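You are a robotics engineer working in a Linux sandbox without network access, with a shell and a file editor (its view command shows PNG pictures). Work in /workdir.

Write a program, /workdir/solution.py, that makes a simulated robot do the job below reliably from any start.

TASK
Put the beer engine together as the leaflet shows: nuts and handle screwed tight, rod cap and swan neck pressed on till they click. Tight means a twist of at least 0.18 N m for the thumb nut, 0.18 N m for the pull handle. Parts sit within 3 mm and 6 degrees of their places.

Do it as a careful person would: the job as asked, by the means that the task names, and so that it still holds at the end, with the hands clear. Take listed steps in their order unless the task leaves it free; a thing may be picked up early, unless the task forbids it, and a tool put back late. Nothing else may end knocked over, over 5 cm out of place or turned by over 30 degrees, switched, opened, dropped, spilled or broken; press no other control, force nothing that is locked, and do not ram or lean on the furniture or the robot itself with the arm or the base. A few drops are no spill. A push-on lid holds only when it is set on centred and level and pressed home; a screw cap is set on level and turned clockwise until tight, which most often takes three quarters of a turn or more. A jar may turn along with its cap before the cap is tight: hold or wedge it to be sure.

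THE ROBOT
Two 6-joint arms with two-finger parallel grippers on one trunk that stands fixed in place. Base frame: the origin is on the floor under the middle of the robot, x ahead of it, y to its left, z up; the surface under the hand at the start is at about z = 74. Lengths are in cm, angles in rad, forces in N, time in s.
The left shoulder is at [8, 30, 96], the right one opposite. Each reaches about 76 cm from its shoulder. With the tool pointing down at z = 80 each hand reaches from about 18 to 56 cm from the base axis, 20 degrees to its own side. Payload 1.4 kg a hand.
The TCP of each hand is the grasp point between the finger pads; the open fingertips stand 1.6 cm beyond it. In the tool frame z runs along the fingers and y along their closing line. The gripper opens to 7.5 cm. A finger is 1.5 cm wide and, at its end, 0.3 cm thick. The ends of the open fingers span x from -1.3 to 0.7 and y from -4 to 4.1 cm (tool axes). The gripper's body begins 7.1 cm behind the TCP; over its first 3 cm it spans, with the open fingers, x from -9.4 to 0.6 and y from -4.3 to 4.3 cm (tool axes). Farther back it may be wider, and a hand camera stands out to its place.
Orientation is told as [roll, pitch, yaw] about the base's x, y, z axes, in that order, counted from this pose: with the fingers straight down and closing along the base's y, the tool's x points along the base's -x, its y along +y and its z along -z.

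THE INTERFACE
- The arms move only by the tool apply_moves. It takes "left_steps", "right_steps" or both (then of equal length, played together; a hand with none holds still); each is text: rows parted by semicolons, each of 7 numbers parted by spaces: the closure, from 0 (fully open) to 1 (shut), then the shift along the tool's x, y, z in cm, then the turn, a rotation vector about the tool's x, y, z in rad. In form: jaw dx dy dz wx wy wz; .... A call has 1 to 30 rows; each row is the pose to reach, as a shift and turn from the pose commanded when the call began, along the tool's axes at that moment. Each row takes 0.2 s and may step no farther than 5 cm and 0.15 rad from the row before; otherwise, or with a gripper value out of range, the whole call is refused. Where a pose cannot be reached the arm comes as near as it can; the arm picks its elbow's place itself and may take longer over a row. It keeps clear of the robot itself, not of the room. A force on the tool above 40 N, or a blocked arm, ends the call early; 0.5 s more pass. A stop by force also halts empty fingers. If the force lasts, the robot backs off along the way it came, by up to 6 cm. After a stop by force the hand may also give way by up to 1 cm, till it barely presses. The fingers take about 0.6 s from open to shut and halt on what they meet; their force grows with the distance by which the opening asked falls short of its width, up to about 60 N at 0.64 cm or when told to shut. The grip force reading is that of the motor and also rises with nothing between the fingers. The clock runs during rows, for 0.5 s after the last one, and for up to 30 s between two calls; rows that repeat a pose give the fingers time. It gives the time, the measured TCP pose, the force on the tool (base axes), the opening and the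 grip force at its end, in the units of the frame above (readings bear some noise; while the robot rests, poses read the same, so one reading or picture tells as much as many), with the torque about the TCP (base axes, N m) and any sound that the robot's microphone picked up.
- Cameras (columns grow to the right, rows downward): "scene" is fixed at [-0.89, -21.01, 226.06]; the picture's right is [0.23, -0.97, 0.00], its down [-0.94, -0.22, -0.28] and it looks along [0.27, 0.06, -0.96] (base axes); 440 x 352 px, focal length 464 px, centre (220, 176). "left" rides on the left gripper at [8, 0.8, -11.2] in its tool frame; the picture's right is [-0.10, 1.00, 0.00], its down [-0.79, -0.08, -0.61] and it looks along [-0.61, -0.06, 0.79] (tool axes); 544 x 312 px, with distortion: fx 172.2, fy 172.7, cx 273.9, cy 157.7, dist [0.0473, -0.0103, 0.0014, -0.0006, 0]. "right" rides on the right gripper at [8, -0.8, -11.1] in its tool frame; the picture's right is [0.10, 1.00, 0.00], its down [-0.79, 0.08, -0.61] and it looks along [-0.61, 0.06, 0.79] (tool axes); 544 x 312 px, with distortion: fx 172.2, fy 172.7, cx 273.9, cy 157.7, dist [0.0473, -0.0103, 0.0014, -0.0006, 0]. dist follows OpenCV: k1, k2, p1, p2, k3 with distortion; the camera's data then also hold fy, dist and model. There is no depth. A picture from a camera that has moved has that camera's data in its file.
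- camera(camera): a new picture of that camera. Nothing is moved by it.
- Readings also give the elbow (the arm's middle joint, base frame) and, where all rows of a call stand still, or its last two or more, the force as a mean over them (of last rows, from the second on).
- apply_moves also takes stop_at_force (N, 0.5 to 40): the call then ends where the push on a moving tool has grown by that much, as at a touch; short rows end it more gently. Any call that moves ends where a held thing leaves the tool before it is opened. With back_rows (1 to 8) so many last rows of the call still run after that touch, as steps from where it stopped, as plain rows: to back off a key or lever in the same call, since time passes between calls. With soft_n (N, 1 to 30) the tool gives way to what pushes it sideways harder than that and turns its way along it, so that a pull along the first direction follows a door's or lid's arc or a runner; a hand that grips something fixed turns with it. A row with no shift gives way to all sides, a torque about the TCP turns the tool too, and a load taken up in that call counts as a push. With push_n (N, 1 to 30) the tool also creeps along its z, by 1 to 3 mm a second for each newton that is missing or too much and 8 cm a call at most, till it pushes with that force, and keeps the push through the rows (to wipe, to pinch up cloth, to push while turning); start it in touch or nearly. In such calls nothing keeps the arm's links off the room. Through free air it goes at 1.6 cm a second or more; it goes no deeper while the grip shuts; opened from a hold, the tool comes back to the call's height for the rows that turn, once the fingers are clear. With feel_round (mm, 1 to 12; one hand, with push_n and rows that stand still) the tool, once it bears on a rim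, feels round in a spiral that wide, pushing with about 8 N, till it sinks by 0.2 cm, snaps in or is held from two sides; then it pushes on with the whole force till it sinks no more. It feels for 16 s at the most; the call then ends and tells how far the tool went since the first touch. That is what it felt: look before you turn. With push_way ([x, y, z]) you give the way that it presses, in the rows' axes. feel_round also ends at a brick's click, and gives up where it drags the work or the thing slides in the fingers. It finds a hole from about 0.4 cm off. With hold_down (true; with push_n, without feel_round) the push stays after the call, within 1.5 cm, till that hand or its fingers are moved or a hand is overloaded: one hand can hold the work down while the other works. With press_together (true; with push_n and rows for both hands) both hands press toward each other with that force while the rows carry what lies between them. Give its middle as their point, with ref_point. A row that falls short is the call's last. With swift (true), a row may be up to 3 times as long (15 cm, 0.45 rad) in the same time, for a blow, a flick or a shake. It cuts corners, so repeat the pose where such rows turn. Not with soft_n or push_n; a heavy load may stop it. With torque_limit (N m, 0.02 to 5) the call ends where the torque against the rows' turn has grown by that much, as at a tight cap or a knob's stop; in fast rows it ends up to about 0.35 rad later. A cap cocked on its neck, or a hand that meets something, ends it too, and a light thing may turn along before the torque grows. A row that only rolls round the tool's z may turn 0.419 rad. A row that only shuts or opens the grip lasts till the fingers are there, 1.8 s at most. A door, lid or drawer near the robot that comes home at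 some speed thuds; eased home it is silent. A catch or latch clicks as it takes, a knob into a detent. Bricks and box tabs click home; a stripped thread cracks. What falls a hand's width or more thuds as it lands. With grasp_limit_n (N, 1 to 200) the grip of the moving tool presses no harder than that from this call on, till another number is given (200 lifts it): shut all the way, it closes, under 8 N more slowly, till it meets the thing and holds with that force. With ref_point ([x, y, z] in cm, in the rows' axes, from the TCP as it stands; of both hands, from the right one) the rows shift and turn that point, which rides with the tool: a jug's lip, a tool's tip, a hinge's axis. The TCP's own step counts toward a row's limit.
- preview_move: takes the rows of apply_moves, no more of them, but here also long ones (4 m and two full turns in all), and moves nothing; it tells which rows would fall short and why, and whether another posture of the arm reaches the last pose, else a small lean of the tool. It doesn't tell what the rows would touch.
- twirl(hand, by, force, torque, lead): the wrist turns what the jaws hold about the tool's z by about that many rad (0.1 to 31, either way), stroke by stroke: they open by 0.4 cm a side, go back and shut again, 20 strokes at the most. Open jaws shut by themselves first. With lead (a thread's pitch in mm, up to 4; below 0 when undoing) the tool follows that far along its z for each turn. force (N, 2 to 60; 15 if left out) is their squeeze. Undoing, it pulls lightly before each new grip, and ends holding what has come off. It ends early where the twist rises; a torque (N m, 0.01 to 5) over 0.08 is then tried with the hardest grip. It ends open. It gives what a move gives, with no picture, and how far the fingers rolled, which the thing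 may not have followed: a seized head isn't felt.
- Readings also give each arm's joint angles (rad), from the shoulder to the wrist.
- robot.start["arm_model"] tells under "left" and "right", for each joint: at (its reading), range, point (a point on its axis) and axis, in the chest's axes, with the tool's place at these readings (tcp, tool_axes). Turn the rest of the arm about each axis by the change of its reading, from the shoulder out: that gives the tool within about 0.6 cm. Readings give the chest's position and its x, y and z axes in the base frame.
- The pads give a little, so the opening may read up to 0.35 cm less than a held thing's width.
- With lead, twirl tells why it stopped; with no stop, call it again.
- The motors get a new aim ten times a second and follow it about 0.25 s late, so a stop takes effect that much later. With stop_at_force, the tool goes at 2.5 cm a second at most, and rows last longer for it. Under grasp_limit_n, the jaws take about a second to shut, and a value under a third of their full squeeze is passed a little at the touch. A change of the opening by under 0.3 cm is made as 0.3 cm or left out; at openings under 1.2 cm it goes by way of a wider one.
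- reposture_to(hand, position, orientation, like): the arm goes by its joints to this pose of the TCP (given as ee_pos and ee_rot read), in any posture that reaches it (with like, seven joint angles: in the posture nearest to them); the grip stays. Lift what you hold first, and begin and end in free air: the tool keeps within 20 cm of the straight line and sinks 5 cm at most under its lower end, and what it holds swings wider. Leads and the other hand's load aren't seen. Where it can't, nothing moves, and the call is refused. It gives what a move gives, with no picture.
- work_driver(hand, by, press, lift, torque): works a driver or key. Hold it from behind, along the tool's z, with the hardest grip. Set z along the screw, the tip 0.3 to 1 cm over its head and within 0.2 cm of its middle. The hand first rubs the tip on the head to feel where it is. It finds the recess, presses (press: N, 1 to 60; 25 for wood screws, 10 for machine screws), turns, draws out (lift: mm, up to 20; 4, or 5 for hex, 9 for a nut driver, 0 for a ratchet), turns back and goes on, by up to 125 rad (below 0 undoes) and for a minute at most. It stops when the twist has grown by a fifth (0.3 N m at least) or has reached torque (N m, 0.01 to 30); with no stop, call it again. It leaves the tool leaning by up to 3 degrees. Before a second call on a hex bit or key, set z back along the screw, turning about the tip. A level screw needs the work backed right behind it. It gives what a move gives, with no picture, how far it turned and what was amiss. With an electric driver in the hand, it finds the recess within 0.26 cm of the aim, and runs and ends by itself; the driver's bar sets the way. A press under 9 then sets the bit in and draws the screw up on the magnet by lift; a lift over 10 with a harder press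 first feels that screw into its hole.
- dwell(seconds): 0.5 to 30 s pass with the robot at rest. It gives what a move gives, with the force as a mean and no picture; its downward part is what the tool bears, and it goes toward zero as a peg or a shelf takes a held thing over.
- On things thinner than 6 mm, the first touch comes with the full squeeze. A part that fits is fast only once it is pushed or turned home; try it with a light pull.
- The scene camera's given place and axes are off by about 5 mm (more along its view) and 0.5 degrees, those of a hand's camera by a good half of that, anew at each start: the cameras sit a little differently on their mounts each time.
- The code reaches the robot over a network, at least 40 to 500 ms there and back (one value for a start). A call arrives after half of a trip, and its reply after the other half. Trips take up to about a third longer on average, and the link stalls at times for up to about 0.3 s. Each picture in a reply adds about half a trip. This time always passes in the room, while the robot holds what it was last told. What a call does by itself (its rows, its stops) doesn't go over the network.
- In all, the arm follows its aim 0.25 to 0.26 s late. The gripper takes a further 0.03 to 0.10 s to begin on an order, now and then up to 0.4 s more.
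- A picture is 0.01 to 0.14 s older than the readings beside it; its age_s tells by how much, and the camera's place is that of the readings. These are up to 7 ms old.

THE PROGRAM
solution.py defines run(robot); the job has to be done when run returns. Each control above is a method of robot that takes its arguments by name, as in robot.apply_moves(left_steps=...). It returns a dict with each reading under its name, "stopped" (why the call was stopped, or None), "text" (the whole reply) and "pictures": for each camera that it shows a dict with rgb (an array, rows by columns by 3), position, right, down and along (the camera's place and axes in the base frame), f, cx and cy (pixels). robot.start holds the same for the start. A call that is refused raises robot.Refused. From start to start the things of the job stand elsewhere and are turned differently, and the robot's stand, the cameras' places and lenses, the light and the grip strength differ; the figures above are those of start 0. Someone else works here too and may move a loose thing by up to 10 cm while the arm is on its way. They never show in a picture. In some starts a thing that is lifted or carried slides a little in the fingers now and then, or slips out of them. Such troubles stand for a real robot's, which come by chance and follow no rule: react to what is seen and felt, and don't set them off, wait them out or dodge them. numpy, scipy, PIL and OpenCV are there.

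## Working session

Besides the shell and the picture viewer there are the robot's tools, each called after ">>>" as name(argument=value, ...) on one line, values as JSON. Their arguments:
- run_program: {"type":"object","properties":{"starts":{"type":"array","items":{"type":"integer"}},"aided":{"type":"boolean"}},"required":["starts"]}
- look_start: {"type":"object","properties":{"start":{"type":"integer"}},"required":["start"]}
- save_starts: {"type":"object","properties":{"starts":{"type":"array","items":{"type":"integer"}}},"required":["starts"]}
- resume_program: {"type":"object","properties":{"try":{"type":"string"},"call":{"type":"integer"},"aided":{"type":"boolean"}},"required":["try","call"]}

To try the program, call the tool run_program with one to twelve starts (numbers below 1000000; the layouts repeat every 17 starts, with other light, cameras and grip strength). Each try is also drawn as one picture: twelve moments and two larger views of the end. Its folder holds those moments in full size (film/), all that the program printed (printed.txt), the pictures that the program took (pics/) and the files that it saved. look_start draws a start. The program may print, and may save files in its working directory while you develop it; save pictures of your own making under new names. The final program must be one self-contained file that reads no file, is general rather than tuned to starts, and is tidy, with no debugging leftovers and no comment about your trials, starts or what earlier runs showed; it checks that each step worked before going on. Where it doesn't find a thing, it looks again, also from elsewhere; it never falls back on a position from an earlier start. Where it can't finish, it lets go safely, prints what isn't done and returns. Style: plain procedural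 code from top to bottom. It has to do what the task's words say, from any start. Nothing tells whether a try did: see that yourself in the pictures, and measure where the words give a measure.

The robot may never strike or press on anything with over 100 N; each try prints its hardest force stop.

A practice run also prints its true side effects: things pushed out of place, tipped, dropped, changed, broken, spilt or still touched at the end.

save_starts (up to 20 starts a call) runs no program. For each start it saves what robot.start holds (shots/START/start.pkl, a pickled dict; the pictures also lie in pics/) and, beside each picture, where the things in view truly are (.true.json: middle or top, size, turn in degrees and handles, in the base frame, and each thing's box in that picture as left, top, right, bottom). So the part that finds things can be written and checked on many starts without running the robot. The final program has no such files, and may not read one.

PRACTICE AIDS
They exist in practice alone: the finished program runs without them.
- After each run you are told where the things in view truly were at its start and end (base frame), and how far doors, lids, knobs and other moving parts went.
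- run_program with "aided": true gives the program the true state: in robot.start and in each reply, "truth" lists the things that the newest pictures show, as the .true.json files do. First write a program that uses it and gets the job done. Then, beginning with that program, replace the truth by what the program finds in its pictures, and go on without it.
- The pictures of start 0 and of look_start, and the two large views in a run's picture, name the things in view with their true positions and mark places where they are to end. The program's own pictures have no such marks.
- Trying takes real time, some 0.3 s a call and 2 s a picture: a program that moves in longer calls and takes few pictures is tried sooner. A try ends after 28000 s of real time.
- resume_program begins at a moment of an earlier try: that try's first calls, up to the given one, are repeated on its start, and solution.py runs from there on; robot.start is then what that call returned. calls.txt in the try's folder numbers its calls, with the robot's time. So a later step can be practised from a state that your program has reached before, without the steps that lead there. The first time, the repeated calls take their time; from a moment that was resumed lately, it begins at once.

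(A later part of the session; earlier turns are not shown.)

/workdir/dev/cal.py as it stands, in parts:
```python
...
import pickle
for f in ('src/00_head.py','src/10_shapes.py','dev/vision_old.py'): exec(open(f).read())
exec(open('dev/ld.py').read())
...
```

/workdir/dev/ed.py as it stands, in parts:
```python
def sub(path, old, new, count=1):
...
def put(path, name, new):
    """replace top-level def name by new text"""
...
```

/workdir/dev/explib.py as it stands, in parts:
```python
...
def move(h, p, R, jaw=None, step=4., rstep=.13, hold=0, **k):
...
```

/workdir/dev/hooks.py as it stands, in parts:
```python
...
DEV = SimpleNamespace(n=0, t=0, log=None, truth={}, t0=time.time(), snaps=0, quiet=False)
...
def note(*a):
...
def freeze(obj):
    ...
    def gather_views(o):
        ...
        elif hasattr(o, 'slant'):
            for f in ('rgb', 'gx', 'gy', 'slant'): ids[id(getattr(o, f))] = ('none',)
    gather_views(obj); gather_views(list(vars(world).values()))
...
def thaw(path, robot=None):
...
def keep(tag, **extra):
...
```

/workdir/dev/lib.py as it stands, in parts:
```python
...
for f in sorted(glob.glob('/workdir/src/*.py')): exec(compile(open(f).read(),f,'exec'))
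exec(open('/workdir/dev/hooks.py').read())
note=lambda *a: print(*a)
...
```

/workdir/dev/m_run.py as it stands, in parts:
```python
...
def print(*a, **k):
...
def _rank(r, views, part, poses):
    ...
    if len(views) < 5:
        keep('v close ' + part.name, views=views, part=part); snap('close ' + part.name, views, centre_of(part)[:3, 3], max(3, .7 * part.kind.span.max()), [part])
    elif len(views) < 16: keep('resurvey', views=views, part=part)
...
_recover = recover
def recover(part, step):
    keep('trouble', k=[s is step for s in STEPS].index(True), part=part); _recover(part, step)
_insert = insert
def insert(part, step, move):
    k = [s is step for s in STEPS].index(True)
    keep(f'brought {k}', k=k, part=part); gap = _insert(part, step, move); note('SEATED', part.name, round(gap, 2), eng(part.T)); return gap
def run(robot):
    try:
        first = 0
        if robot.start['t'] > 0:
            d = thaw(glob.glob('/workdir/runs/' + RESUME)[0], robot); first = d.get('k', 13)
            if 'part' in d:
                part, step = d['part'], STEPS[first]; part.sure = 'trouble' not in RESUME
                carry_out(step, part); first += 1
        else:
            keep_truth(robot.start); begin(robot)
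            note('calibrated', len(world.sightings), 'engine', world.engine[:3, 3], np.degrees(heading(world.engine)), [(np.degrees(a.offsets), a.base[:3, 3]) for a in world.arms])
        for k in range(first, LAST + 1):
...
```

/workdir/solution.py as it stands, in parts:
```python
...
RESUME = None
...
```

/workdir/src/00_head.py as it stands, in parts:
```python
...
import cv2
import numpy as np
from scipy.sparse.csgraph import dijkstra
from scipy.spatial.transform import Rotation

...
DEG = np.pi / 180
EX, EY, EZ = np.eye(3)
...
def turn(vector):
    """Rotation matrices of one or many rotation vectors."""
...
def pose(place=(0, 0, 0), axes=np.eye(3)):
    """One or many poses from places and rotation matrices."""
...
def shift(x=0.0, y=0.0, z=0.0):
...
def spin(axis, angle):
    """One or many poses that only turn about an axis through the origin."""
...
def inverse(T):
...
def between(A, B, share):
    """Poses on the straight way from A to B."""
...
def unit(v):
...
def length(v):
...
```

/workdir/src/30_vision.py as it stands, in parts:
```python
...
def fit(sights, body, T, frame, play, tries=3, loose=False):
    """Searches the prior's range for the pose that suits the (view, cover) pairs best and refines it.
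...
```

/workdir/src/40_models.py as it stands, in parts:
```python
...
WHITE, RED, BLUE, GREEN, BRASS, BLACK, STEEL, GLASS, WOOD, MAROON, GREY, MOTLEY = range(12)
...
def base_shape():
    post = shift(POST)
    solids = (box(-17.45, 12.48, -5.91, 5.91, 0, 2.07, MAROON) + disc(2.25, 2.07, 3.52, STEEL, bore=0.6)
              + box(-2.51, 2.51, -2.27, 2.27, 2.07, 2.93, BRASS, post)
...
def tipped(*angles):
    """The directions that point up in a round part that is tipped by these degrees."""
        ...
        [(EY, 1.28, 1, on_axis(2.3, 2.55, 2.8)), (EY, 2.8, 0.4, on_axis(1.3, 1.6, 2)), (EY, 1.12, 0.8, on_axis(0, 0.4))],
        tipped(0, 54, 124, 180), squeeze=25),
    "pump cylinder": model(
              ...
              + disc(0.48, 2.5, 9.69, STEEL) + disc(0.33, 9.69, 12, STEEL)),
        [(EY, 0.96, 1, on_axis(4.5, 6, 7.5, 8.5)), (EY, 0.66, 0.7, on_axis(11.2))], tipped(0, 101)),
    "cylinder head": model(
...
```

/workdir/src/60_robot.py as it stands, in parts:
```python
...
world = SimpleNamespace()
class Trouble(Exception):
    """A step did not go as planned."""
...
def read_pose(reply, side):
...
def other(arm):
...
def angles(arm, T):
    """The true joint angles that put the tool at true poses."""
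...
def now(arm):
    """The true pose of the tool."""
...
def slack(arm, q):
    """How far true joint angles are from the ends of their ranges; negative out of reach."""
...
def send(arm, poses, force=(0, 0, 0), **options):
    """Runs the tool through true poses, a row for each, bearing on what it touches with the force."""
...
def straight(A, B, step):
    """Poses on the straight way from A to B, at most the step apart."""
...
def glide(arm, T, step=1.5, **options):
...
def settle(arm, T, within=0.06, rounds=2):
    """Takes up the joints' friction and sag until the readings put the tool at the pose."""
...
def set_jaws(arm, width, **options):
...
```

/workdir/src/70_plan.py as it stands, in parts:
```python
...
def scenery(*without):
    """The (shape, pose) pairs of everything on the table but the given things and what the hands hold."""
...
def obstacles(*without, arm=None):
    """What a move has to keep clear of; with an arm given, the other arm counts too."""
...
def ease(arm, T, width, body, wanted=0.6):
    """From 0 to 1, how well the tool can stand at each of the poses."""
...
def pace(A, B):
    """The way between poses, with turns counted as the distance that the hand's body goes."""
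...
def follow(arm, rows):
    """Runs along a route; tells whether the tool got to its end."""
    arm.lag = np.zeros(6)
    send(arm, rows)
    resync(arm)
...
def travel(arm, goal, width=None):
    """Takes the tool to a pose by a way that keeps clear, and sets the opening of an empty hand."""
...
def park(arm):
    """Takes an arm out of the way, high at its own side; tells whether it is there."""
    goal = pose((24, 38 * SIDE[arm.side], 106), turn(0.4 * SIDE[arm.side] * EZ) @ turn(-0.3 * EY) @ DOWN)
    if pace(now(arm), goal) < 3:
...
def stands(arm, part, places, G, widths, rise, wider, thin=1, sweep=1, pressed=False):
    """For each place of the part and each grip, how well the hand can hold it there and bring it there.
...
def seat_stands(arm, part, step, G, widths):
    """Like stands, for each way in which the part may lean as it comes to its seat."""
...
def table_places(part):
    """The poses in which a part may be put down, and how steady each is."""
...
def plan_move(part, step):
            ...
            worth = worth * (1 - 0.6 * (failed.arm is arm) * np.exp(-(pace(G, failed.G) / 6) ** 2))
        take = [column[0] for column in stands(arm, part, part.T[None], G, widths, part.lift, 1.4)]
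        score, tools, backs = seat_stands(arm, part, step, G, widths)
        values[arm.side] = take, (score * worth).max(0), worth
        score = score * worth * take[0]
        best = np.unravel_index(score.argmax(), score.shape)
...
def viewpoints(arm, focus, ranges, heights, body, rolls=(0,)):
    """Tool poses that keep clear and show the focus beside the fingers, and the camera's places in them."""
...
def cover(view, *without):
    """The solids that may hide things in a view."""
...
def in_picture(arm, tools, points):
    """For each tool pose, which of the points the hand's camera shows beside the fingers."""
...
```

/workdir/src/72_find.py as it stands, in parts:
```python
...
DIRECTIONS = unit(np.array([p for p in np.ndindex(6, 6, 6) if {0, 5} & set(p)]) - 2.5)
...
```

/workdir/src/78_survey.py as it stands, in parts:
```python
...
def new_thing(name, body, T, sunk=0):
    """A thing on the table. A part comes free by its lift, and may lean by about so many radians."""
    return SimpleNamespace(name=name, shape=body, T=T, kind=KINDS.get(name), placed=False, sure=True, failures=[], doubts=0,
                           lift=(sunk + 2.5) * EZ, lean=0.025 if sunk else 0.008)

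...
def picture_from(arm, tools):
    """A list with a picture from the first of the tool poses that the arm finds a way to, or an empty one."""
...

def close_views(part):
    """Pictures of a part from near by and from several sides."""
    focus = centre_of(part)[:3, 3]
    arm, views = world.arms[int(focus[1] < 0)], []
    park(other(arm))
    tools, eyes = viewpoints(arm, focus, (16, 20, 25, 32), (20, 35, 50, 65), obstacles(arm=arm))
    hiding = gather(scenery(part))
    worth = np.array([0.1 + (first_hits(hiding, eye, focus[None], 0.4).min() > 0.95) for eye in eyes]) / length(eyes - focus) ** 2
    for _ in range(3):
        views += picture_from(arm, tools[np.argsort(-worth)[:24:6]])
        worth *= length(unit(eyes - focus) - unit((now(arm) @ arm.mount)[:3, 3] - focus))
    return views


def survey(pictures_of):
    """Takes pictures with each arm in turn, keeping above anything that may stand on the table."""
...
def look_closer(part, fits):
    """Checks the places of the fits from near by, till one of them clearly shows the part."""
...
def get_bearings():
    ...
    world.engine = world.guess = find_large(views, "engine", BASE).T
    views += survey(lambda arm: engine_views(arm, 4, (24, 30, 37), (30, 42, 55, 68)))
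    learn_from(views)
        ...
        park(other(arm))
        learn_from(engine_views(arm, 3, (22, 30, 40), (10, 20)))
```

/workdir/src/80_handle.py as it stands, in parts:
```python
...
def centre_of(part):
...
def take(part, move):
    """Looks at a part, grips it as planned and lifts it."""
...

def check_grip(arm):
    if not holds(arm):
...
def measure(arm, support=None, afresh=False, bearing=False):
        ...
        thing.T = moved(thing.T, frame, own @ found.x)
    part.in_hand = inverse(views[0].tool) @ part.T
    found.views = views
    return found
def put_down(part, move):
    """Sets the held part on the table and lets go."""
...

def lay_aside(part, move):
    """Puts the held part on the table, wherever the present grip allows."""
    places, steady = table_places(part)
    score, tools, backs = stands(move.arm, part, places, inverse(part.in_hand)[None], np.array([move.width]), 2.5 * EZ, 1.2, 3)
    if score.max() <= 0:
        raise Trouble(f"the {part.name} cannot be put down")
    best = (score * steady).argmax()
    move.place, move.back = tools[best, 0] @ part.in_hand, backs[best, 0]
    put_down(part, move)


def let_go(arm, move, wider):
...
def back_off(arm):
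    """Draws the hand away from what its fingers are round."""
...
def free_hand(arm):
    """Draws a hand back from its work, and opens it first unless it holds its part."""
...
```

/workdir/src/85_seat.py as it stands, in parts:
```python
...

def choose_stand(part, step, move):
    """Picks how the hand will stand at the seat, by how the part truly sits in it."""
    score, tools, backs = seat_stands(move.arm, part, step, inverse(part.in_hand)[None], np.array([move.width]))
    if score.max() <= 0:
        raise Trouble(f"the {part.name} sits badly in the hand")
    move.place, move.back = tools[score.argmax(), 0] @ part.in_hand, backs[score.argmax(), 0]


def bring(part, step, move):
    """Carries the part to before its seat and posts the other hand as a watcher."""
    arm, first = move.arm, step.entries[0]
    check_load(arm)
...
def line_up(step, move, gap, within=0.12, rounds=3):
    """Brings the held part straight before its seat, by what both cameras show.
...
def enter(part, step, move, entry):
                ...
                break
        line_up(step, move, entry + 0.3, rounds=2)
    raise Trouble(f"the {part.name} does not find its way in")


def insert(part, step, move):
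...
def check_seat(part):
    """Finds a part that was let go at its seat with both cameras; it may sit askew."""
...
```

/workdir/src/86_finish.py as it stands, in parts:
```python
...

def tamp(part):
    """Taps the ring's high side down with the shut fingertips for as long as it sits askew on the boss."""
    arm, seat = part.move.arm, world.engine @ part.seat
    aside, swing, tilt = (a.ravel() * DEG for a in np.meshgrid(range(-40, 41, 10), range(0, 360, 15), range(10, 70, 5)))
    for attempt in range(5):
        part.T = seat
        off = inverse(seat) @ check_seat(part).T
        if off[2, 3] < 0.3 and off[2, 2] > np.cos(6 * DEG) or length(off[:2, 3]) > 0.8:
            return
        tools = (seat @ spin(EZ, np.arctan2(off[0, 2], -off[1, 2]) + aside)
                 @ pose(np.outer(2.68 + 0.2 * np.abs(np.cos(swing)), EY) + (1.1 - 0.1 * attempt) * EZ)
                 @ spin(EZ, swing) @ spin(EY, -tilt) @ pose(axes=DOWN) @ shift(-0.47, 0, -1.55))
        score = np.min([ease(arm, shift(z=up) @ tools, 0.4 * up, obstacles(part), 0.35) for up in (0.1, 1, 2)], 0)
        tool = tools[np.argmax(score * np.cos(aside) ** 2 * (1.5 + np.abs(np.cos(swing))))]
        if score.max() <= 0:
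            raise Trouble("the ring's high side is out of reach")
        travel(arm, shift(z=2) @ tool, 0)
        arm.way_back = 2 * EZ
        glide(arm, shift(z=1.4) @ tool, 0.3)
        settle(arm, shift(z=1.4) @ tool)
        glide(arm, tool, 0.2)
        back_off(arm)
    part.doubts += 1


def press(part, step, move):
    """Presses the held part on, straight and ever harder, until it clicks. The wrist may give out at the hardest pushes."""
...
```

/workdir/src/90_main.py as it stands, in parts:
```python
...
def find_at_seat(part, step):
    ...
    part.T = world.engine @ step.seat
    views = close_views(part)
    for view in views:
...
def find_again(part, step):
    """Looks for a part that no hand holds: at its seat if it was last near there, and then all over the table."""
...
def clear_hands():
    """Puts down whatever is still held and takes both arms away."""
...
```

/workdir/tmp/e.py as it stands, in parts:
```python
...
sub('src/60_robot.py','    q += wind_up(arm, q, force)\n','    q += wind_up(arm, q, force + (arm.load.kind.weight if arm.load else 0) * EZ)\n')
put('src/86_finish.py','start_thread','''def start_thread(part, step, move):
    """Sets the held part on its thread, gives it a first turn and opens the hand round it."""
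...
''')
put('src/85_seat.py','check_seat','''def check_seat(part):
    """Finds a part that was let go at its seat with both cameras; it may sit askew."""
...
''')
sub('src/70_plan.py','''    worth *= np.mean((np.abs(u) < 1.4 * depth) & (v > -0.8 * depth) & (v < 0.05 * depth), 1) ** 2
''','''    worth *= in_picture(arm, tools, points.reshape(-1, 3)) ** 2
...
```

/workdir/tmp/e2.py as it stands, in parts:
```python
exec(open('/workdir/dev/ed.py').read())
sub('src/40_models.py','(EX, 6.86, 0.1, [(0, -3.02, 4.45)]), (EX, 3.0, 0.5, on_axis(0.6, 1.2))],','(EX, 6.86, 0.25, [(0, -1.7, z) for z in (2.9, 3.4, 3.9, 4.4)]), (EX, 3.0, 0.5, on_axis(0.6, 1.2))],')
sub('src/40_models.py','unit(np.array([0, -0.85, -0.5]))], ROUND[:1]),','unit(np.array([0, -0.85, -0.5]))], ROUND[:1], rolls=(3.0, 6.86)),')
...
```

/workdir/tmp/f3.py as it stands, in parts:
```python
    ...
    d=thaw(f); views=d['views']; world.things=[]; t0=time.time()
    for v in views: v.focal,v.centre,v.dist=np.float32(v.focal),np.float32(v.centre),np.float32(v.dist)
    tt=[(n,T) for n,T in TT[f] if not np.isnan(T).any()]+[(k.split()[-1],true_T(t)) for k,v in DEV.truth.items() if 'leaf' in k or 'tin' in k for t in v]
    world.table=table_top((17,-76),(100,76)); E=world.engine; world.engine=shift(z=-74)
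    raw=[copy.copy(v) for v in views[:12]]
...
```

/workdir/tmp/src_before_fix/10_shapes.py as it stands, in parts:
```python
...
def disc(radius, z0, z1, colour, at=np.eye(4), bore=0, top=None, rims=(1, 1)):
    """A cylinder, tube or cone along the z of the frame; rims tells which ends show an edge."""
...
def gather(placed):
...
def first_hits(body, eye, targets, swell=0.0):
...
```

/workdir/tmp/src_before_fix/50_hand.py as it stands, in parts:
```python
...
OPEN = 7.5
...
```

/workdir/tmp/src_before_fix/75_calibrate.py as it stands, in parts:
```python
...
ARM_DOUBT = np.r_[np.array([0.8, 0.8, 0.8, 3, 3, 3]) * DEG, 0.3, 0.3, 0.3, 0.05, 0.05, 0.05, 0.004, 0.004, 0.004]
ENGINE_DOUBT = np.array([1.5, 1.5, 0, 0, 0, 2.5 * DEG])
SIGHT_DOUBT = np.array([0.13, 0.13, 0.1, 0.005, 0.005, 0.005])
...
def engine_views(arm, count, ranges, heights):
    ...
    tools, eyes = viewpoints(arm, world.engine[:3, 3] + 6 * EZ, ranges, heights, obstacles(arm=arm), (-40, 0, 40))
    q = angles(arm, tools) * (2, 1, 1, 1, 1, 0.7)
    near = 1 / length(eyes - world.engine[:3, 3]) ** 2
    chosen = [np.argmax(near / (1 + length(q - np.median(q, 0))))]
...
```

```bash
cd /workdir && cp -r src tmp/src_ctx_a && cat > tmp/e1.py <<'E'
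import sys; sys.path.insert(0,'/workdir/dev')
from ed import *
put('src/00_head.py','inverse','')
sub('src/00_head.py','import numpy as np\n','import numpy as np\nfrom numpy.linalg import inv as inverse\n')
sub('dev/hooks.py',"for f in ('rgb', 'gx', 'gy', 'slant'): ids[","for f in ('gx', 'gy', 'slant'): ids[")
sub('src/40_models.py','tipped(0, 54, 124, 180)','tipped(0, 54, 90, 124, 180)')
sub('src/40_models.py','tipped(0, 101))','tipped(0, 101, 90))')
sub('src/70_plan.py','''    """Runs along a route; tells whether the tool got to its end."""
    arm.lag = np.zeros(6)
    send(arm, rows)''','''    """Runs along a route and comes to rest; tells whether the tool got to its end."""
    arm.lag = np.zeros(6)
    send(arm, [*rows, rows[-1]])''')
sub('src/70_plan.py','''        take = [column[0] for column in stands(arm, part, part.T[None], G, widths, part.lift, 1.4)]
''','''        take = [column[0] for column in stands(arm, part, part.T[None], G, widths, part.lift, 1.4)]
        outward = pose(1.5 * unit((part.T - arm.home)[:3, 3] + 24 * EX) * (1, 1, 0))
        take[0] *= np.where(slack(arm, angles(arm, outward @ pose(part.lift) @ take[1])) > 0, 1, 0.4)
''')
sub('src/78_survey.py','(24, 30, 37), (30, 42, 55, 68)','(24, 30, 37, 45, 53), (30, 42, 55, 68)')
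sub('src/78_survey.py','(22, 30, 40), (10, 20)','(22, 30, 40, 50), (10, 20)')
sub('src/75_calibrate.py','''    q = angles(arm, tools) * (2, 1, 1, 1, 1, 0.7)
''','''    if not len(tools):
        return []
    q = angles(arm, tools) * (2, 1, 1, 1, 1, 0.7)
''')
sub('src/75_calibrate.py','[1.5, 1.5, 0, 0, 0, 2.5 * DEG]','[2, 2, 0, 0, 0, 2.5 * DEG]')
E
python3 tmp/e1.py; cat > tmp/t1.py <<'E'
exec(open('/workdir/dev/lib.py').read())
for p,t in [((24,38,106),.3),((26,39,106),.5),((26,39,105),.45),((28,40,106),.55)]:
    goal = pose((p[0], -p[1], p[2]), turn(-0.4 * EZ) @ turn(-t * EY) @ DOWN); print(p,t,joints('right',goal))
import scipy; print(scipy.__version__, np.__version__)
print(pace(np.zeros((0,4,4)),np.eye(4)))
print(inverse(np.full((2,4,4),np.nan))[0,0])
T=pose(np.random.rand(50000,3)); t=time.time(); inverse(T); print(time.time()-t)
E
python3 tmp/t1.py; grep -n "PLAN\|PRINT\|sight" runs/039_start15/log.txt | cut -c1-220 | head -8
```

```text
(24, 38, 106) 0.3 [-0.42 -0.33  1.77  1.41  0.01 -0.02]
(26, 39, 106) 0.5 [-0.43 -0.44  1.87  1.21  0.01 -0.02]
(26, 39, 105) 0.45 [-0.43 -0.4   1.88  1.21  0.01 -0.02]
(28, 40, 106) 0.55 [-0.43 -0.4   1.87  1.12  0.02 -0.03]
1.16.1 2.3.5
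[]
[nan nan nan nan]
0.019502878189086914
139:[77 157s 443r] PLAN sealing ring right score 0.32 final True width 0.53 tilt 53 az -40 G [-0.95  2.63  1.51]
142:[80 169s 451r] sight sealing ring score 0.54 [116] x [ 1.5  1.4  0.1 -0.2  0.1  0.  -0.4] stand [-0.73 -0.67 -0.04] est-true [0.45 0.11 0.03] true tilt 0 yaw -89.0 (est -89) z [76.8, 77.3]
143:[80 169s 451r] PRINT sealing ring: no clear way for the right arm
195:[117 227s 515r] PLAN sealing ring right score 0.15 final True width 0.53 tilt 42 az -37 G [-0.74  2.63  1.73]
197:[119 233s 518r] sight sealing ring score 0.60 [118] x [ 2.   1.8  0.8 -0.4  0.1  0.  -0.9] stand [-0.99 -0.9  -0.24] est-true [ 0.38 -0.01 -0.09] true tilt 0 yaw -89.0 (est -88) z [76.8, 77.3]
198:[119 233s 518r] PRINT sealing ring: no clear way for the right arm
251:[157 292s 579r] PLAN sealing ring right score 0.07 final True width 0.53 tilt 53 az -40 G [-0.95  2.63  1.51]
253:[159 299s 584r] sight sealing ring score 0.53 [116] x [ 1.2  0.5  0.7 -0.1  0.   0.  -0.3] stand [-0.57 -0.22 -0.21] est-true [ 0.56  0.48 -0.09] true tilt 0 yaw -89.0 (est -88) z [76.8, 77.3]
```

```bash
cd /workdir && cat > tmp/e2.py <<'E'
import sys; sys.path.insert(0,'/workdir/dev')
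from ed import *
sub('src/70_plan.py','pose((24, 38 * SIDE[arm.side], 106), turn(0.4 * SIDE[arm.side] * EZ) @ turn(-0.3 * EY) @ DOWN)','pose((26, 39 * SIDE[arm.side], 106), turn(0.4 * SIDE[arm.side] * EZ) @ turn(-0.45 * EY) @ DOWN)')
sub('src/80_handle.py','''def check_grip(arm):''','''def held_grips(part):
    """The grip on a held part as it was measured and on the way to the planned one, and how much each counts."""
    return between(inverse(part.in_hand), part.move.G, np.linspace(0, 1, 4)), np.full(4, part.move.width), 0.2 ** np.arange(4)


def check_grip(arm):''')
put('src/80_handle.py','lay_aside','''
def lay_aside(part, move):
    """Puts the held part on the table, wherever the present grip allows."""
    (places, steady), (G, widths, worth) = table_places(part), held_grips(part)
    score, tools, backs = stands(move.arm, part, places, G, widths, 2.5 * EZ, 1.2, 3)
    if score.max() <= 0:
        raise Trouble(f"the {part.name} cannot be put down")
    best = np.unravel_index(np.argmax(score * steady * worth * world.chance.uniform(0.8, 1, score.shape)), score.shape)
    move.place, move.back = tools[best] @ inverse(G[best[1]]), backs[best]
    put_down(part, move)
''')
put('src/85_seat.py','choose_stand','''
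def choose_stand(part, step, move):
    """Picks how the hand will stand at the seat, by how the part truly sits in it."""
    G, widths, worth = held_grips(part)
    score, tools, backs = seat_stands(move.arm, part, step, G, widths)
    score *= worth * (length((G - G[0])[:, :3, 3]) < 0.5) * (pace(G, G[0]) < 4)
    if score.max() <= 0:
        raise Trouble(f"the {part.name} sits badly in the hand")
    best = np.unravel_index(score.argmax(), score.shape)
    move.place, move.back = tools[best] @ inverse(G[best[1]]), backs[best]
''')
E
python3 tmp/e2.py; ls runs/039_start{4,10,15}/ck | grep -v " v_" | grep "trouble\|before\|^runs" | head -30; grep -n "load sealing\|INHAND\|PRINT\|measure" runs/039_start{4,10,15}/log.txt | cut -c1-230 | awk 'NR<40' | grep -v "cannot be put"| head -24
```

```text
runs/039_start10/ck:
0086_before_0.pkl
0097_trouble.pkl
0098_trouble.pkl
runs/039_start15/ck:
0077_before_0.pkl
0080_trouble.pkl
0119_trouble.pkl
0167_trouble.pkl
0168_trouble.pkl
runs/039_start4/ck:
0064_before_0.pkl
0075_trouble.pkl
0076_trouble.pkl
runs/039_start4/log.txt:141:[75 182s 479r] load sealing ring score 0.43 [81] x [-2.13 -0.03 -1.15 -0.09  0.44  0.28  0.1 ] est-true [-0.22 -0.74  0.01] true tilt 1 yaw -85.0 (est -80) z [79.1, 79.8]
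runs/039_start4/log.txt:142:[75 182s 479r] PRINT sealing ring: the sealing ring sits badly in the hand
runs/039_start4/log.txt:143:[76 182s 480r] load sealing ring score 0.47 [80] x [-0.29 -0.08  0.01  0.12  0.24 -0.04  0.16] est-true [-0.31 -0.75  0.44] true tilt 1 yaw -85.0 (est -80) z [79.1, 79.8]
runs/039_start4/log.txt:144:[76 182s 480r] PRINT sealing ring: the sealing ring sits badly in the hand
runs/039_start4/log.txt:152:[76 182s 481r] PRINT STOP the sealing ring could not be fitted
runs/039_start10/log.txt:157:[97 215s 521r] load sealing ring score 0.53 [83] x [-1.83 -0.08 -0.96 -0.12 -0.33  0.32  0.09] est-true [-0.1  -0.22  0.04] true tilt 0 yaw -79.0 (est -79) z [79.2, 79.7]
runs/039_start10/log.txt:158:[97 215s 521r] PRINT sealing ring: the sealing ring sits badly in the hand
runs/039_start10/log.txt:159:[98 215s 522r] load sealing ring score 0.54 [84] x [-0.09 -0.05 -0.    0.08 -0.18 -0.04  0.02] est-true [-0.02 -0.26  0.48] true tilt 0 yaw -79.0 (est -79) z [79.2, 79.7]
runs/039_start10/log.txt:160:[98 215s 522r] PRINT sealing ring: the sealing ring sits badly in the hand
runs/039_start10/log.txt:168:[98 215s 522r] PRINT STOP the sealing ring could not be fitted
runs/039_start15/log.txt:143:[80 169s 451r] PRINT sealing ring: no clear way for the right arm
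runs/039_start15/log.txt:198:[119 233s 518r] PRINT sealing ring: no clear way for the right arm
runs/039_start15/log.txt:261:[167 305s 590r] load sealing ring score 0.50 [74] x [-2.28  0.01 -1.41  0.32  0.16 -0.51  0.03] est-true [0.68 0.65 0.21] true tilt 0 yaw -87.0 (est -83) z [79.2, 79.8]
runs/039_start15/log.txt:262:[167 305s 590r] PRINT sealing ring: the sealing ring sits badly in the hand
runs/039_start15/log.txt:263:[168 305s 591r] load sealing ring score 0.53 [73] x [-0.2   0.01 -0.08 -0.06  0.18  0.04  0.05] est-true [1.25 0.89 0.46] true tilt 0 yaw -87.0 (est -83) z [79.2, 79.8]
runs/039_start15/log.txt:264:[168 305s 591r] PRINT sealing ring: the sealing ring sits badly in the hand
runs/039_start15/log.txt:270:[168 305s 591r] PRINT STOP the sealing ring could not be fitted
```

```bash
cd /workdir && for s in 2 7 9 11 12 14; do grep "PLAN sealing\|load sealing\|INHAND sealing\|CHECK sealing" runs/039_start$s/log.txt | cut -c14-200 | sed 's/sealing ring//' | sed -n '1,2p;4,5p'; echo; done; python3 dev/lg.py 39:4 64 76 all | cut -c1-220
```

```text
] PLAN  left score 0.34 final True width 0.53 tilt 51 az -101 G [-0.95 -2.63  1.51]
] load  score 0.50 [87] x [-0.09 -0.15  0.11  0.08 -0.17  0.01  0.09] est-true [-0.25  0.05  0.04] true tilt 0 yaw -90.0 (est -82) z [79.0, 79.5]
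] INHAND  [ 0.08 -0.02  0.04] [ 0.4 -3.9 -0.6]
] CHECK  [-0.   -0.01  2.08] z[-0.4 -0. ] yaw0.0 scores [0.59 0.58] est-true [-0.02  0.41 -0.07] true tilt 0 yaw -105.0 (est -90) z [76.2, 76.7]

] PLAN  left score 0.24 final True width 0.53 tilt 50 az -49 G [-0.95  2.63  1.51]
] load  score 0.57 [84] x [ 0.49 -0.01  0.33 -0.05  0.17  0.08  0.06] est-true [0.24 0.14 0.1 ] true tilt 1 yaw -93.0 (est -55) z [78.8, 79.4]
] INHAND  [0.07 0.   0.02] [-0.1 -0.4  0.1]
] CHECK  [-0.05  0.08  2.06] z[-0.2  0. ] yaw0.0 scores [0.62 0.44] est-true [ 0.2   0.15 -0.09] true tilt 0 yaw -90.0 (est -89) z [76.2, 76.7]

] PLAN  right score 0.09 final True width 0.53 tilt 57 az -25 G [-0.95  2.63  1.51]
] load  score 0.44 [86] x [ 0.13 -0.02  0.07 -0.12 -0.59  0.16  0.  ] est-true [-0.05  0.06  0.04] true tilt 0 yaw -113.0 (est 61) z [79.1, 79.7]
] INHAND  [ 0.06 -0.   -0.  ] [-0.1  0.7  0.2]
r] CHECK  [-0.    0.    2.09] z[-0.1  0. ] yaw-0.0 scores [0.34 0.38] est-true [ 0.05 -0.01 -0.06] true tilt 0 yaw 162.0 (est -90) z [76.2, 76.7]

] PLAN  right score 0.32 final True width 0.53 tilt 50 az -49 G [-0.95  2.63  1.51]
] load  score 0.50 [81] x [-0.83  0.04 -0.49  0.24  0.4  -0.36  0.01] est-true [-0.01 -0.65  0.01] true tilt 1 yaw -95.0 (est -80) z [79.0, 79.7]
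] INHAND  [-0.04 -0.01 -0.19] [ 0.3  1.7 -0.3]
r] CHECK  [-0.   -0.01  2.1 ] z[-0.3 -0.2] yaw-0.0 scores [0.42 0.54] est-true [ 0.19 -0.14 -0.05] true tilt 0 yaw -65.0 (est -90) z [76.2, 76.7]

] PLAN  left score 0.31 final True width 0.53 tilt 53 az -100 G [-0.95 -2.63  1.51]
] load  score 0.54 [85] x [-0.41 -0.01 -0.25 -0.24 -0.07  0.31 -0.02] est-true [ 0.53 -0.69  0.24] true tilt 1 yaw -87.0 (est -81) z [78.7, 79.4]
] INHAND  [-0.01  0.02 -0.24] [-0.7 -0.9  0.5]
r] CHECK  [-0.06  0.    3.  ] z[-3.3 17.6] yaw0.5 scores [0.51 0.42] est-true [ 0.01 -0.17 -0.06] true tilt 18 yaw -95.0 (est -89) z [76.0, 78.7]

] PLAN  left score 0.24 final True width 0.53 tilt 50 az -49 G [-0.95  2.63  1.51]
] load  score 0.54 [84] x [ 0.43 -0.08  0.11  0.01 -0.22  0.09 -0.07] est-true [-0.14 -0.5   0.07] true tilt 0 yaw -90.0 (est -50) z [78.9, 79.5]
] INHAND  [ 0.12 -0.01 -0.16] [ 0.3 -1.3 -0. ]
] CHECK  [-0.01  0.06  2.05] z[-0.2 -0.5] yaw-0.0 scores [0.63 0.46] est-true [ 0.12 -0.24 -0.1 ] true tilt 0 yaw -93.0 (est -90) z [76.2, 76.7]

== 039_start4
64 calibrated 28 engine [56.97 2.22 74.] -90.03309956849994 [(array([.22, .07, -.29, -.59, -1.64, -1.28]), array([-.42, .55, -.03])), (array([-.59, .58, -.23, 2.23, .82, -1.68]), array([.64, -.39, .07]))]
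64 STEP 0 sealing ring (313, 91)
64 PLAN sealing ring left score .30 final True width .53 tilt 55 az -94 G [-.95 -2.63 1.51]
65  . r 18 at [40.33 -32.89 31.95] F [1 0 2] w 7.5 
66  . l 19 at [19.7 -10.37 13.54] F [-7 7 0] w 1.88 
67 sight .57 [117] stand [.06 .05 -.29] e-t [-.14 -.56 .03] tt 0 z [76.8, 77.3]
68  . l 2 at [19.74 -10.44 6.68] F [1 0 2] w 1.88 
69 sight .37 [109] stand [.08 . -.36] e-t [-.14 -.54 .03] tt 0 z [76.8, 77.3]
70  . l 4 at [21.76 -10. 4.85] F [-5 6 1] w 1.88 
71 sight .35 [88] stand [.09 -.02 -.41] e-t [-.15 -.53 .03] tt 0 z [76.8, 77.3]
72  . l 3 at [22.32 -9.85 4.24] F [-4 4 1] w 1.88 
73  . l 1 {'grasp_limit_n': 15} at [22.25 -9.88 4.09] F [1 -2 0] w .67 
74  . l 3 at [22.24 -9.93 6.46] F [0 0 -1] w .66 
75 load .43 [81] e-t [-.22 -.74 .01] tt 1 z [79.1, 79.8]
75 PRINT sealing ring: the sealing ring sits badly in the hand
76 load .47 [80] e-t [-.31 -.75 .44] tt 1 z [79.1, 79.8]
76 PRINT sealing ring: the sealing ring sits badly in the hand
76 PRINT sealing ring: the sealing ring cannot be put down
76 PRINT sealing ring: the sealing ring cannot be put down
76 PRINT sealing ring: the sealing ring cannot be put down
76 PRINT sealing ring: the sealing ring cannot be put down
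76 PRINT sealing ring: the sealing ring cannot be put down
76 PRINT sealing ring: the sealing ring cannot be put down
76 PRINT sealing ring: the sealing ring cannot be put down
76 PRINT STOP the sealing ring could not be fitted
76 PRINT clearing the hands: the sealing ring cannot be put down
```

```bash
cd /workdir && for s in 2 4 7 9 10 11 12 14 15; do grep -B5 -m1 "grasp_limit_n': 15" runs/039_start$s/log.txt | grep "  \. " | sed 's/.*  \. //; s/{.*}//; s/ w .*//' | tr '\n' '|' | tr -s ' '; echo; done
```

```text
l 2 at [18.59 -8.64 6.71] F [-1 0 3]|l 4 at [20.68 -8.41 4.77] F [-4 3 2]|l 3 at [21.35 -8.36 4.21] F [-3 3 2]|l 1 at [21.47 -8.25 4.3 ] F [1 0 2]|
l 2 at [ 19.74 -10.44 6.68] F [1 0 2]|l 4 at [ 21.76 -10. 4.85] F [-5 6 1]|l 3 at [22.32 -9.85 4.24] F [-4 4 1]|l 1 at [22.25 -9.88 4.09] F [ 1 -2 0]|
l 3 at [19.19 -7.87 4.75] F [-8 8 2]|l 3 at [19.6 -7.38 4.39] F [-4 5 0]|l 1 at [19.63 -7.36 4.37] F [ 3 -5 0]|l 1 at [19.67 -7.49 4.37] F [-5 4 1]|
r 2 at [ 21.49 -10.9 7.9 ] F [ 0 -1 2]|r 4 at [ 20.92 -10.57 5.1 ] F [-2 1 1]|r 3 at [ 20.91 -10.56 4.33] F [-4 1 2]|r 1 at [ 20.87 -10.52 4.35] F [-2 0 0]|
l 2 at [ 18.27 -10.18 6.54] F [-6 5 1]|l 4 at [20.33 -9.96 4.83] F [-7 6 1]|l 3 at [20.89 -9.81 4.36] F [-4 3 1]|l 1 at [20.84 -9.81 4.16] F [ 2 -1 1]|
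r 2 at [20.6 -5.54 6.56] F [2 0 1]|r 4 at [22.81 -5.1 4.91] F [1 0 1]|r 3 at [23.23 -5.17 4.36] F [-5 0 1]|r 1 at [23.14 -5.14 4.3 ] F [ 1 -1 2]|
l 2 at [ 19.62 -12.74 6.67] F [-3 3 3]|l 4 at [ 21.83 -12.43 4.96] F [-5 7 1]|l 3 at [ 22.36 -12.49 4.37] F [-3 4 1]|l 1 at [ 22.36 -12.46 4.41] F [-3 6 0]|
l 2 at [18.13 -7.51 6.84] F [1 1 1]|l 4 at [19.81 -6.01 4.88] F [-4 4 0]|l 3 at [20.16 -5.69 4.38] F [-5 4 0]|l 1 at [20.24 -5.72 4.39] F [0 0 2]|
r 2 at [22.86 -1.28 6.53] F [-8 -2 0]|r 4 at [24.98 -1.07 4.6 ] F [ 6 1 -2]|r 3 at [25.51 -0.95 4.1 ] F [2 1 0]|r 1 at [25.51 -0.92 4.21] F [-5 -1 2]|
```

```bash
cd /workdir && cat > tmp/e3.py <<'E'
import sys; sys.path.insert(0,'/workdir/dev')
from ed import *
put('src/86_finish.py','tamp','''
def tamp(part):
    """Strokes the ring's high side down and off the boss with the shut fingertips for as long as it sits askew."""
    arm, seat = part.move.arm, world.engine @ part.seat
    aside, swing, tilt = (a.ravel() * DEG for a in np.meshgrid(range(-40, 41, 10), range(0, 360, 15), range(10, 70, 5)))
    for attempt in range(5):
        part.T = seat
        off, part.T = inverse(seat) @ check_seat(part).T, seat
        if off[2, 3] < 0.3 and off[2, 2] > np.cos(6 * DEG) or length(off[:2, 3]) > 0.8:
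            return
        tips = [(0, 2.35, 3.4), (0, 2.35, 2.8), (0, 2.35, 1.95), (0, 2.9, 1.1 - 0.1 * attempt)]
        strokes = (seat @ spin(EZ, np.arctan2(off[0, 2], -off[1, 2]) + aside) @ pose(tips)[:, None]
                   @ spin(EZ, swing) @ spin(EY, -tilt) @ pose(axes=DOWN) @ shift(-0.47, 0, -1.55))
        score = np.min([ease(arm, shift(z=0.1) @ tools, 0, obstacles(part), 0.35) for tools in strokes], 0)
        if score.max() <= 0:
            raise Trouble("the ring's high side is out of reach")
        above, near, touching, down = strokes[:, np.argmax(score * np.cos(aside) ** 2 * (1.5 + np.abs(np.cos(swing))))]
        set_jaws(arm, 0)
        travel(arm, above)
        arm.way_back = 2.5 * EZ
        glide(arm, near, 0.3)
        settle(arm, near)
        send(arm, np.concatenate([straight(near, touching, 0.25), straight(touching, down, 0.15)]))
        back_off(arm)
    part.doubts += 1
''')
sub('src/40_models.py','disc(2.25, 2.07, 3.52, STEEL, bore=0.6)','disc(2.25, 2.07, 3.52, STEEL, bore=0.6)')
put('src/78_survey.py','close_views','''
def close_views(part):
    """Pictures of a part from near by and from several sides."""
    focus = centre_of(part)[:3, 3]
    arm, views = world.arms[int(focus[1] < 0)], []
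    park(other(arm))
    tools, eyes = viewpoints(arm, focus, (16, 20, 25, 32, 42), (20, 35, 50, 65), obstacles(arm=arm))
    hiding, around = gather(scenery(part)), focus + (2 + part.kind.span.max() / 2) * DIRECTIONS
    worth = np.array([0.1 + (first_hits(hiding, eye, focus[None], 0.4).min() > 0.95) for eye in eyes])
    worth *= in_picture(arm, tools, around).mean(1) ** 4 / length(eyes - focus) ** 2
    for _ in range(3):
        views += picture_from(arm, tools[np.argsort(-worth)[:24:6]])
        worth *= length(unit(eyes - focus) - unit((now(arm) @ arm.mount)[:3, 3] - focus))
    return views
''')
sub('src/78_survey.py','sure=True, failures=[], doubts=0,\n                           lift','sure=True, failures=[], doubts=0,\n                           merit=0, lift')
sub('src/80_handle.py','''    part.in_hand = inverse(views[0].tool) @ part.T
    found.views = views''','''    part.in_hand, side = inverse(views[0].tool) @ part.T, len(bodies) + 2
    part.sure = found.scores[side] > 0.13 or found.counts[side] < 25
    found.views = views''')
sub('src/85_seat.py','''        line_up(step, move, entry + 0.3, rounds=2)
    raise''','''        line_up(step, move, entry + 0.3, rounds=2)
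        if attempt > 1 and not part.sure:
            break
    raise''')
put('src/90_main.py','recover','''
def recover(part, step):
    """After a mishap, draws the hands back. A part that sits well in the hand gets a second try; any other is looked for."""
    for arm in world.arms:
        if arm.load and world.clicked:
            let_go(arm, part.move, step.wider)
        free_hand(arm)
    if any(arm.load for arm in world.arms):
        part.failures.append(part.move)
        if sum(move is part.move for move in part.failures) > part.sure:
            lay_aside(part, part.move)
            look_closer(part, [SimpleNamespace(T=part.T, merit=1)])
    else:
        for arm in world.arms:
            park(arm)
        find_again(part, step)
''')
E
python3 tmp/e3.py; ls runs/039_start12/ck | grep -v "_v_" | head -5; grep -n "CHECK sealing" runs/039_start12/log.txt | cut -c1-60; cat >> dev/m_run.py <<'E'
E
python3 - <<'E'
import sys; sys.path.insert(0,'/workdir/dev')
from ed import *
sub('dev/m_run.py',"""        keep('v close ' + part.name, views=views, part=part);""","""        for v in views:
            f = fit([(v, cover(v, part))], part.shape, part.T, centre_of(part), (.4, .4, .2, 0, 0, .05), 5, True); note('   own', (f.T - part.T)[:3, 3], round(f.score, 2), v.picture.get('age_s'))
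        keep('v close ' + part.name, views=views, part=part);""")
sub('dev/m_run.py',"d = thaw(glob.glob('/workdir/runs/' + RESUME)[0], robot)","d = thaw(glob.glob('/workdir/runs/' + RESUME.replace('@', os.getcwd().split('_')[-1]))[0], robot)")
E
ls runs | tail -12; python3 dev/build.py dev/m_run.py RESUME="'039_start12/ck/0162_trouble.pkl'" LAST=1
```

```text
0051_survey.pkl
0072_before_0.pkl
0088_brought_0.pkl
0146_trouble.pkl
0158_before_1.pkl
170:[108 210s 539r] CHECK sealing ring [-0.06  0.    3.  ] z
176:[115 219s 547r] CHECK sealing ring [-0.06  0.01  3.03] z
183:[123 227s 554r] CHECK sealing ring [-0.07 -0.03  2.97] z
189:[130 236s 562r] CHECK sealing ring [-0.04 -0.    2.93] z
196:[138 243s 569r] CHECK sealing ring [-0.01  0.02  2.89] z
203:[146 252s 577r] CHECK sealing ring [-0.03  0.02  2.84] z
212:[156 273s 595r] CHECK sealing ring [-0.    0.04  2.16] z
213:[158 273s 596r] CHECK sealing ring [0.   0.04 2.18] z[-0
038_start6
038_start8
039_start10
039_start11
039_start12
039_start14
039_start15
039_start16
039_start2
039_start4
039_start7
039_start9
2594 lines
```

>>> resume_program(try="039_start12", call=162, aided=true)

```text
start 12: the program ran to its end; ended at 416 s after 77 calls; force stops 0; side effects: none; picture: runs/040_start12/film.png
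truly, at the start (base frame, cm): inlet poppet middle [27.7, 35.8, 75.3], turned -110.0 degrees; sealing ring middle [47.4, -25.2, 77.0], turned -92.0 degrees; pump cylinder middle [62.8, 24.8, 77.7], turned -123.0 degrees; piston middle [42.2, 20.7, 80.0], turned 71.0 degrees; cylinder head middle [31.6, -28.8, 75.3], turned -38.0 degrees; gland bush middle [32.9, 39.7, 75.1], turned -125.0 degrees; rocker arm middle [45.9, -49.7, 76.6], turned -178.0 degrees; pivot pin middle [45.9, -33.2, 76.8], turned -92.0 degrees; drip catcher middle [26.9, 15.9, 75.0], turned -70.0 degrees; pump clip middle [48.8, -13.9, 78.2], turned -142.0 degrees; thumb nut middle [45.7, 9.8, 74.8], turned 81.0 degrees; thumb nut middle [58.2, -20.2, 74.8], turned 101.0 degrees; rod cap middle [34.7, 32.3, 74.9], turned -96.0 degrees; swan neck middle [52.5, 33.0, 82.6], turned -90.0 degrees; pull handle middle [48.9, -39.3, 85.5], turned -92.0 degrees; peg board middle [47.2, -31.7, 75.7], turned -92.0 degrees
truly, at the end (base frame, cm): inlet poppet middle [56.9, -2.5, 77.9], turned -87.0 degrees; sealing ring middle [57.0, -2.6, 76.4], turned -95.0 degrees; pump cylinder middle [62.8, 24.8, 77.7], turned -123.0 degrees; piston middle [42.2, 20.7, 80.0], turned 71.0 degrees; cylinder head middle [31.6, -28.8, 75.3], turned -38.0 degrees; gland bush middle [32.9, 39.7, 75.1], turned -125.0 degrees; rocker arm middle [45.9, -49.7, 76.6], turned -178.0 degrees; pivot pin middle [45.9, -33.2, 76.8], turned -92.0 degrees; drip catcher middle [26.9, 15.9, 75.0], turned -70.0 degrees; pump clip middle [48.8, -13.9, 78.2], turned -142.0 degrees; thumb nut middle [58.2, -20.2, 74.8], turned 101.0 degrees; rod cap middle [34.7, 32.3, 74.9], turned -96.0 degrees; swan neck middle [52.5, 33.0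, 82.6], turned -90.0 degrees; pull handle middle [48.9, -39.3, 85.5], turned -92.0 degrees; parts block middle [48.5, 36.0, 75.0], turned -90.0 degrees; peg board middle [47.2, -31.7, 75.7], turned -92.0 degrees
237 done
```

```bash
cd /workdir && grep -v "  \. \|engine seen" runs/040_start12/log.txt | cut -c1-210; python3 dev/build.py dev/m_run.py RESUME="'039_start12/ck/0146_trouble.pkl'" LAST=0; cat > tmp/m_t.py <<'E'
exec(open('/workdir/dev/m_run.py').read())
def run(robot):
    d = thaw('/workdir/runs/039_start12/ck/0088_brought_0.pkl', robot)
E
sed -n '/^\[105/,/^\[109/p' runs/039_start12/log.txt | cut -c1-150; cat dev/build.py
```

```text
[194 337s 231r] rank 14 inlet poppet [26.3 43.1 75.4] tilt 90 yaw -79 merit 0.22 sure False err [-0.3 -0.1  0. ] true tilt 90 yaw -171.0 [0.22 0.22 0.22 0.21 0.17 0.21 0.01]
[201 368s 253r] rank 3 inlet poppet [26.4 43.5 75.5] tilt 90 yaw 97 merit 0.34 sure False err [-0.2  0.3  0.1] true tilt 90 yaw -171.0 [0.34 0.29 0.28 0.2  0.2  0.16 0.16]
[201 368s 253r]    own [ 0.06  0.03 -0.01] 0.45 0.021
[201 368s 253r]    own [-0.04  0.04 -0.11] 0.46 0.021
[201 368s 253r]    own [-0.06 -0.03 -0.02] 0.43 0.018
[201 368s 253r] AGAIN inlet poppet [26.4 43.5 75.5] tilt 90 yaw 97 merit 0.34 sure True err [-0.2  0.3  0.1] true tilt 90 yaw -171.0 placed False
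[201 368s 253r] PLAN inlet poppet left score 0.76 final True width 1.28 tilt 60 az -70 G [-1.05  0.    3.04]
[203 373s 257r] sight inlet poppet score 0.52 [79] x [-0.3 -0.4  0.   0.   0.   0.3 -0.1] stand [ 0.14  0.18 -0.01] est-true [-0.24  0.23  0.05] true tilt 90 yaw -171.0 (est -81) z [73.5, 77.3]
[205 375s 258r] sight inlet poppet score 0.36 [77] x [ 0.2 -0.1 -0.4  0.1  0.   0.   0.4 -0.5 -0.1  0.1] stand [0.11 0.21 0.05] est-true [-0.23  0.22  0.05] true tilt 90 yaw -171.0 (est -81) z [73.5, 77.3]
[207 376s 260r] sight inlet poppet score 0.29 [75] x [ 0.   0.6 -0.4 -0.  -0.  -0.4  0.5  0.7 -0.   0.4  0.9 -0.   0.1] stand [0.09 0.15 0.21] est-true [-0.22  0.24  0.05] true tilt 90 yaw -171.0 (est -79) z [7
[211 380s 264r] load inlet poppet score 0.49 [64] x [ 0.78  0.13  0.37 -0.05  0.16  0.01 -0.14] est-true [-0.11  0.21  0.02] true tilt 90 yaw -174.0 (est -177) z [76.0, 79.7]
[214 390s 274r] load inlet poppet score 0.48 [64] x [-0.28  0.02 -0.23  0.01 -0.06 -0.02 -0.18] est-true [ 0.1  -0.32  0.12] true tilt 1 yaw -89.0 (est -70) z [79.1, 81.9]
[216 390s 276r] INHAND inlet poppet [ 0.08  0.01 -0.08] [-0.1  0.  -0. ]
[216 390s 276r] measure inlet poppet [-0.23 -0.07  5.19] z[ 0.3 -0.5] yaw20.7 scores [0.49 0.43 0.45 0.35] [488  64 381  63] x [0.3 0.2 0.1 0. ] est-true [ 0.01 -0.21  0.02] true tilt 1 yaw -89.0 (est -69) z [7
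[219 393s 279r] measure inlet poppet [0.02 0.05 3.98] z[-0.  -0.2] yaw20.1 scores [0.48 0.46 0.46 0.3 ] [427  64 376  67] x [0.1 0.4 0.1 0. ] est-true [-0.05 -0.15  0.01] true tilt 1 yaw -89.0 (est -70) z [77.9
[223 396s 284r] measure inlet poppet [ 0.04 -0.02  2.67] z[0.3 0.7] yaw20.2 scores [0.49 0.4  0.47 0.23] [362  50 362  52] x [0.2 0.2 0.1 0. ] est-true [-0.   -0.18 -0.01] true tilt 1 yaw -89.0 (est -70) z [76.
[232 403s 291r] measure inlet poppet [-0.03 -0.02  2.46] z[1.6 0.7] yaw19.5 scores [0.48 0.41 0.47 0.24] [343  55 357  53] x [0.2 0.1 0.  0. ] est-true [-0.01 -0.13 -0.22] true tilt 0 yaw -89.0 (est -70) z [76.
[232 403s 291r] SEATED inlet poppet -0.04 [-0.03 -0.02  2.46] z[1.6 0.7] yaw19.5
[237 407s 296r] CHECK inlet poppet [-0.02 -0.06  2.59] z[-0.4 -0.7] yaw-0.0 scores [0.4  0.26] est-true [ 0.03 -0.2   0.02] true tilt 0 yaw -87.0 (est -90) z [76.6, 79.3]
[237 407s 296r] PRINT done
2594 lines
[105 209s 536r]   . l 1  at [-0.72 -2.58  5.23] F [ 5 -1  0] w 1.47  
[106 210s 537r]   . l 4  at [-3.51 -2.31  7.23] F [-8  1  0] w 1.47  
[108 210s 539r] CHECK sealing ring [-0.06  0.    3.  ] z[-3.3 17.6] yaw0.5 scores [0.51 0.42] est-true [ 0.01 -0.17 -0.06] true tilt 18 yaw -95.0 (est
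[109 213s 541r]   . l 8  at [-1.58 -3.25  6.21] F [ 5 -2 -1] w 0.0  
#!/usr/bin/env python3
# build.py            -> final solution (src only)
# build.py main.py [K=V ...] -> src + dev hooks + that main
import sys,glob
s=''.join(open(f).read() for f in sorted(glob.glob('/workdir/src/*.py')))
if len(sys.argv)>1:
    s+=open('/workdir/dev/hooks.py').read()+'\n'+''.join(f"{a.split('=')[0]} = {a.split('=',1)[1]}\n" for a in sys.argv[2:])+open(sys.argv[1]).read()
compile(s,'solution.py','exec'); open('/workdir/solution.py','w').write(s); print(len(s.split('\n')),'lines')
```

```bash
cd /workdir && cat dev/m_run.py > tmp/m_t.py && cat >> tmp/m_t.py <<'E'
def run(robot):
    d = thaw('/workdir/runs/039_start12/ck/0146_trouble.pkl', robot); DEV.n = 106
    for a in world.arms:
        a.read = a.aim = read_pose(robot.start, a.side); a.lag = np.zeros(6); a.synced = 0; a.width = robot.start[a.side + '_width']; a.jaw = 1 - a.width / OPEN
    tamp(d['part']); clear_hands()
E
python3 dev/build.py tmp/m_t.py RESUME=None LAST=0
```

```text
2599 lines
```

>>> resume_program(try="039_start12", call=106, aided=true)

```text
start 12: the program ran to its end; ended at 272 s after 46 calls; force stops 0; side effects: none; picture: runs/041_start12/film.png
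truly, at the start (base frame, cm): inlet poppet middle [27.7, 35.8, 75.3], turned -110.0 degrees; sealing ring middle [47.4, -25.2, 77.0], turned -92.0 degrees; pump cylinder middle [62.8, 24.8, 77.7], turned -123.0 degrees; piston middle [42.2, 20.7, 80.0], turned 71.0 degrees; cylinder head middle [31.6, -28.8, 75.3], turned -38.0 degrees; gland bush middle [32.9, 39.7, 75.1], turned -125.0 degrees; rocker arm middle [45.9, -49.7, 76.6], turned -178.0 degrees; pivot pin middle [45.9, -33.2, 76.8], turned -92.0 degrees; drip catcher middle [26.9, 15.9, 75.0], turned -70.0 degrees; pump clip middle [48.8, -13.9, 78.2], turned -142.0 degrees; thumb nut middle [45.7, 9.8, 74.8], turned 81.0 degrees; thumb nut middle [58.2, -20.2, 74.8], turned 101.0 degrees; rod cap middle [34.7, 32.3, 74.9], turned -96.0 degrees; swan neck middle [52.5, 33.0, 82.6], turned -90.0 degrees; pull handle middle [48.9, -39.3, 85.5], turned -92.0 degrees; peg board middle [47.2, -31.7, 75.7], turned -92.0 degrees
truly, at the end (base frame, cm): inlet poppet middle [27.7, 35.8, 75.3], turned -110.0 degrees; sealing ring middle [57.1, -2.5, 77.3], turned -94.0 degrees; pump cylinder middle [62.8, 24.8, 77.7], turned -123.0 degrees; piston middle [42.2, 20.7, 80.0], turned 71.0 degrees; cylinder head middle [31.6, -28.8, 75.3], turned -38.0 degrees; gland bush middle [32.9, 39.7, 75.1], turned -125.0 degrees; rocker arm middle [45.9, -49.7, 76.6], turned -178.0 degrees; pivot pin middle [45.9, -33.2, 76.8], turned -92.0 degrees; drip catcher middle [26.9, 15.9, 75.0], turned -70.0 degrees; pump clip middle [48.8, -13.9, 78.2], turned -142.0 degrees; thumb nut middle [58.2, -20.2, 74.8], turned 101.0 degrees; rod cap middle [34.7, 32.3, 74.9], turned -96.0 degrees; swan neck middle [52.5, 33.0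, 82.6], turned -90.0 degrees; pull handle middle [48.9, -39.3, 85.5], turned -92.0 degrees; peg board middle [47.2, -31.7, 75.7], turned -92.0 degrees; parts block middle [48.5, 36.0, 75.0], turned -90.0 degrees
```

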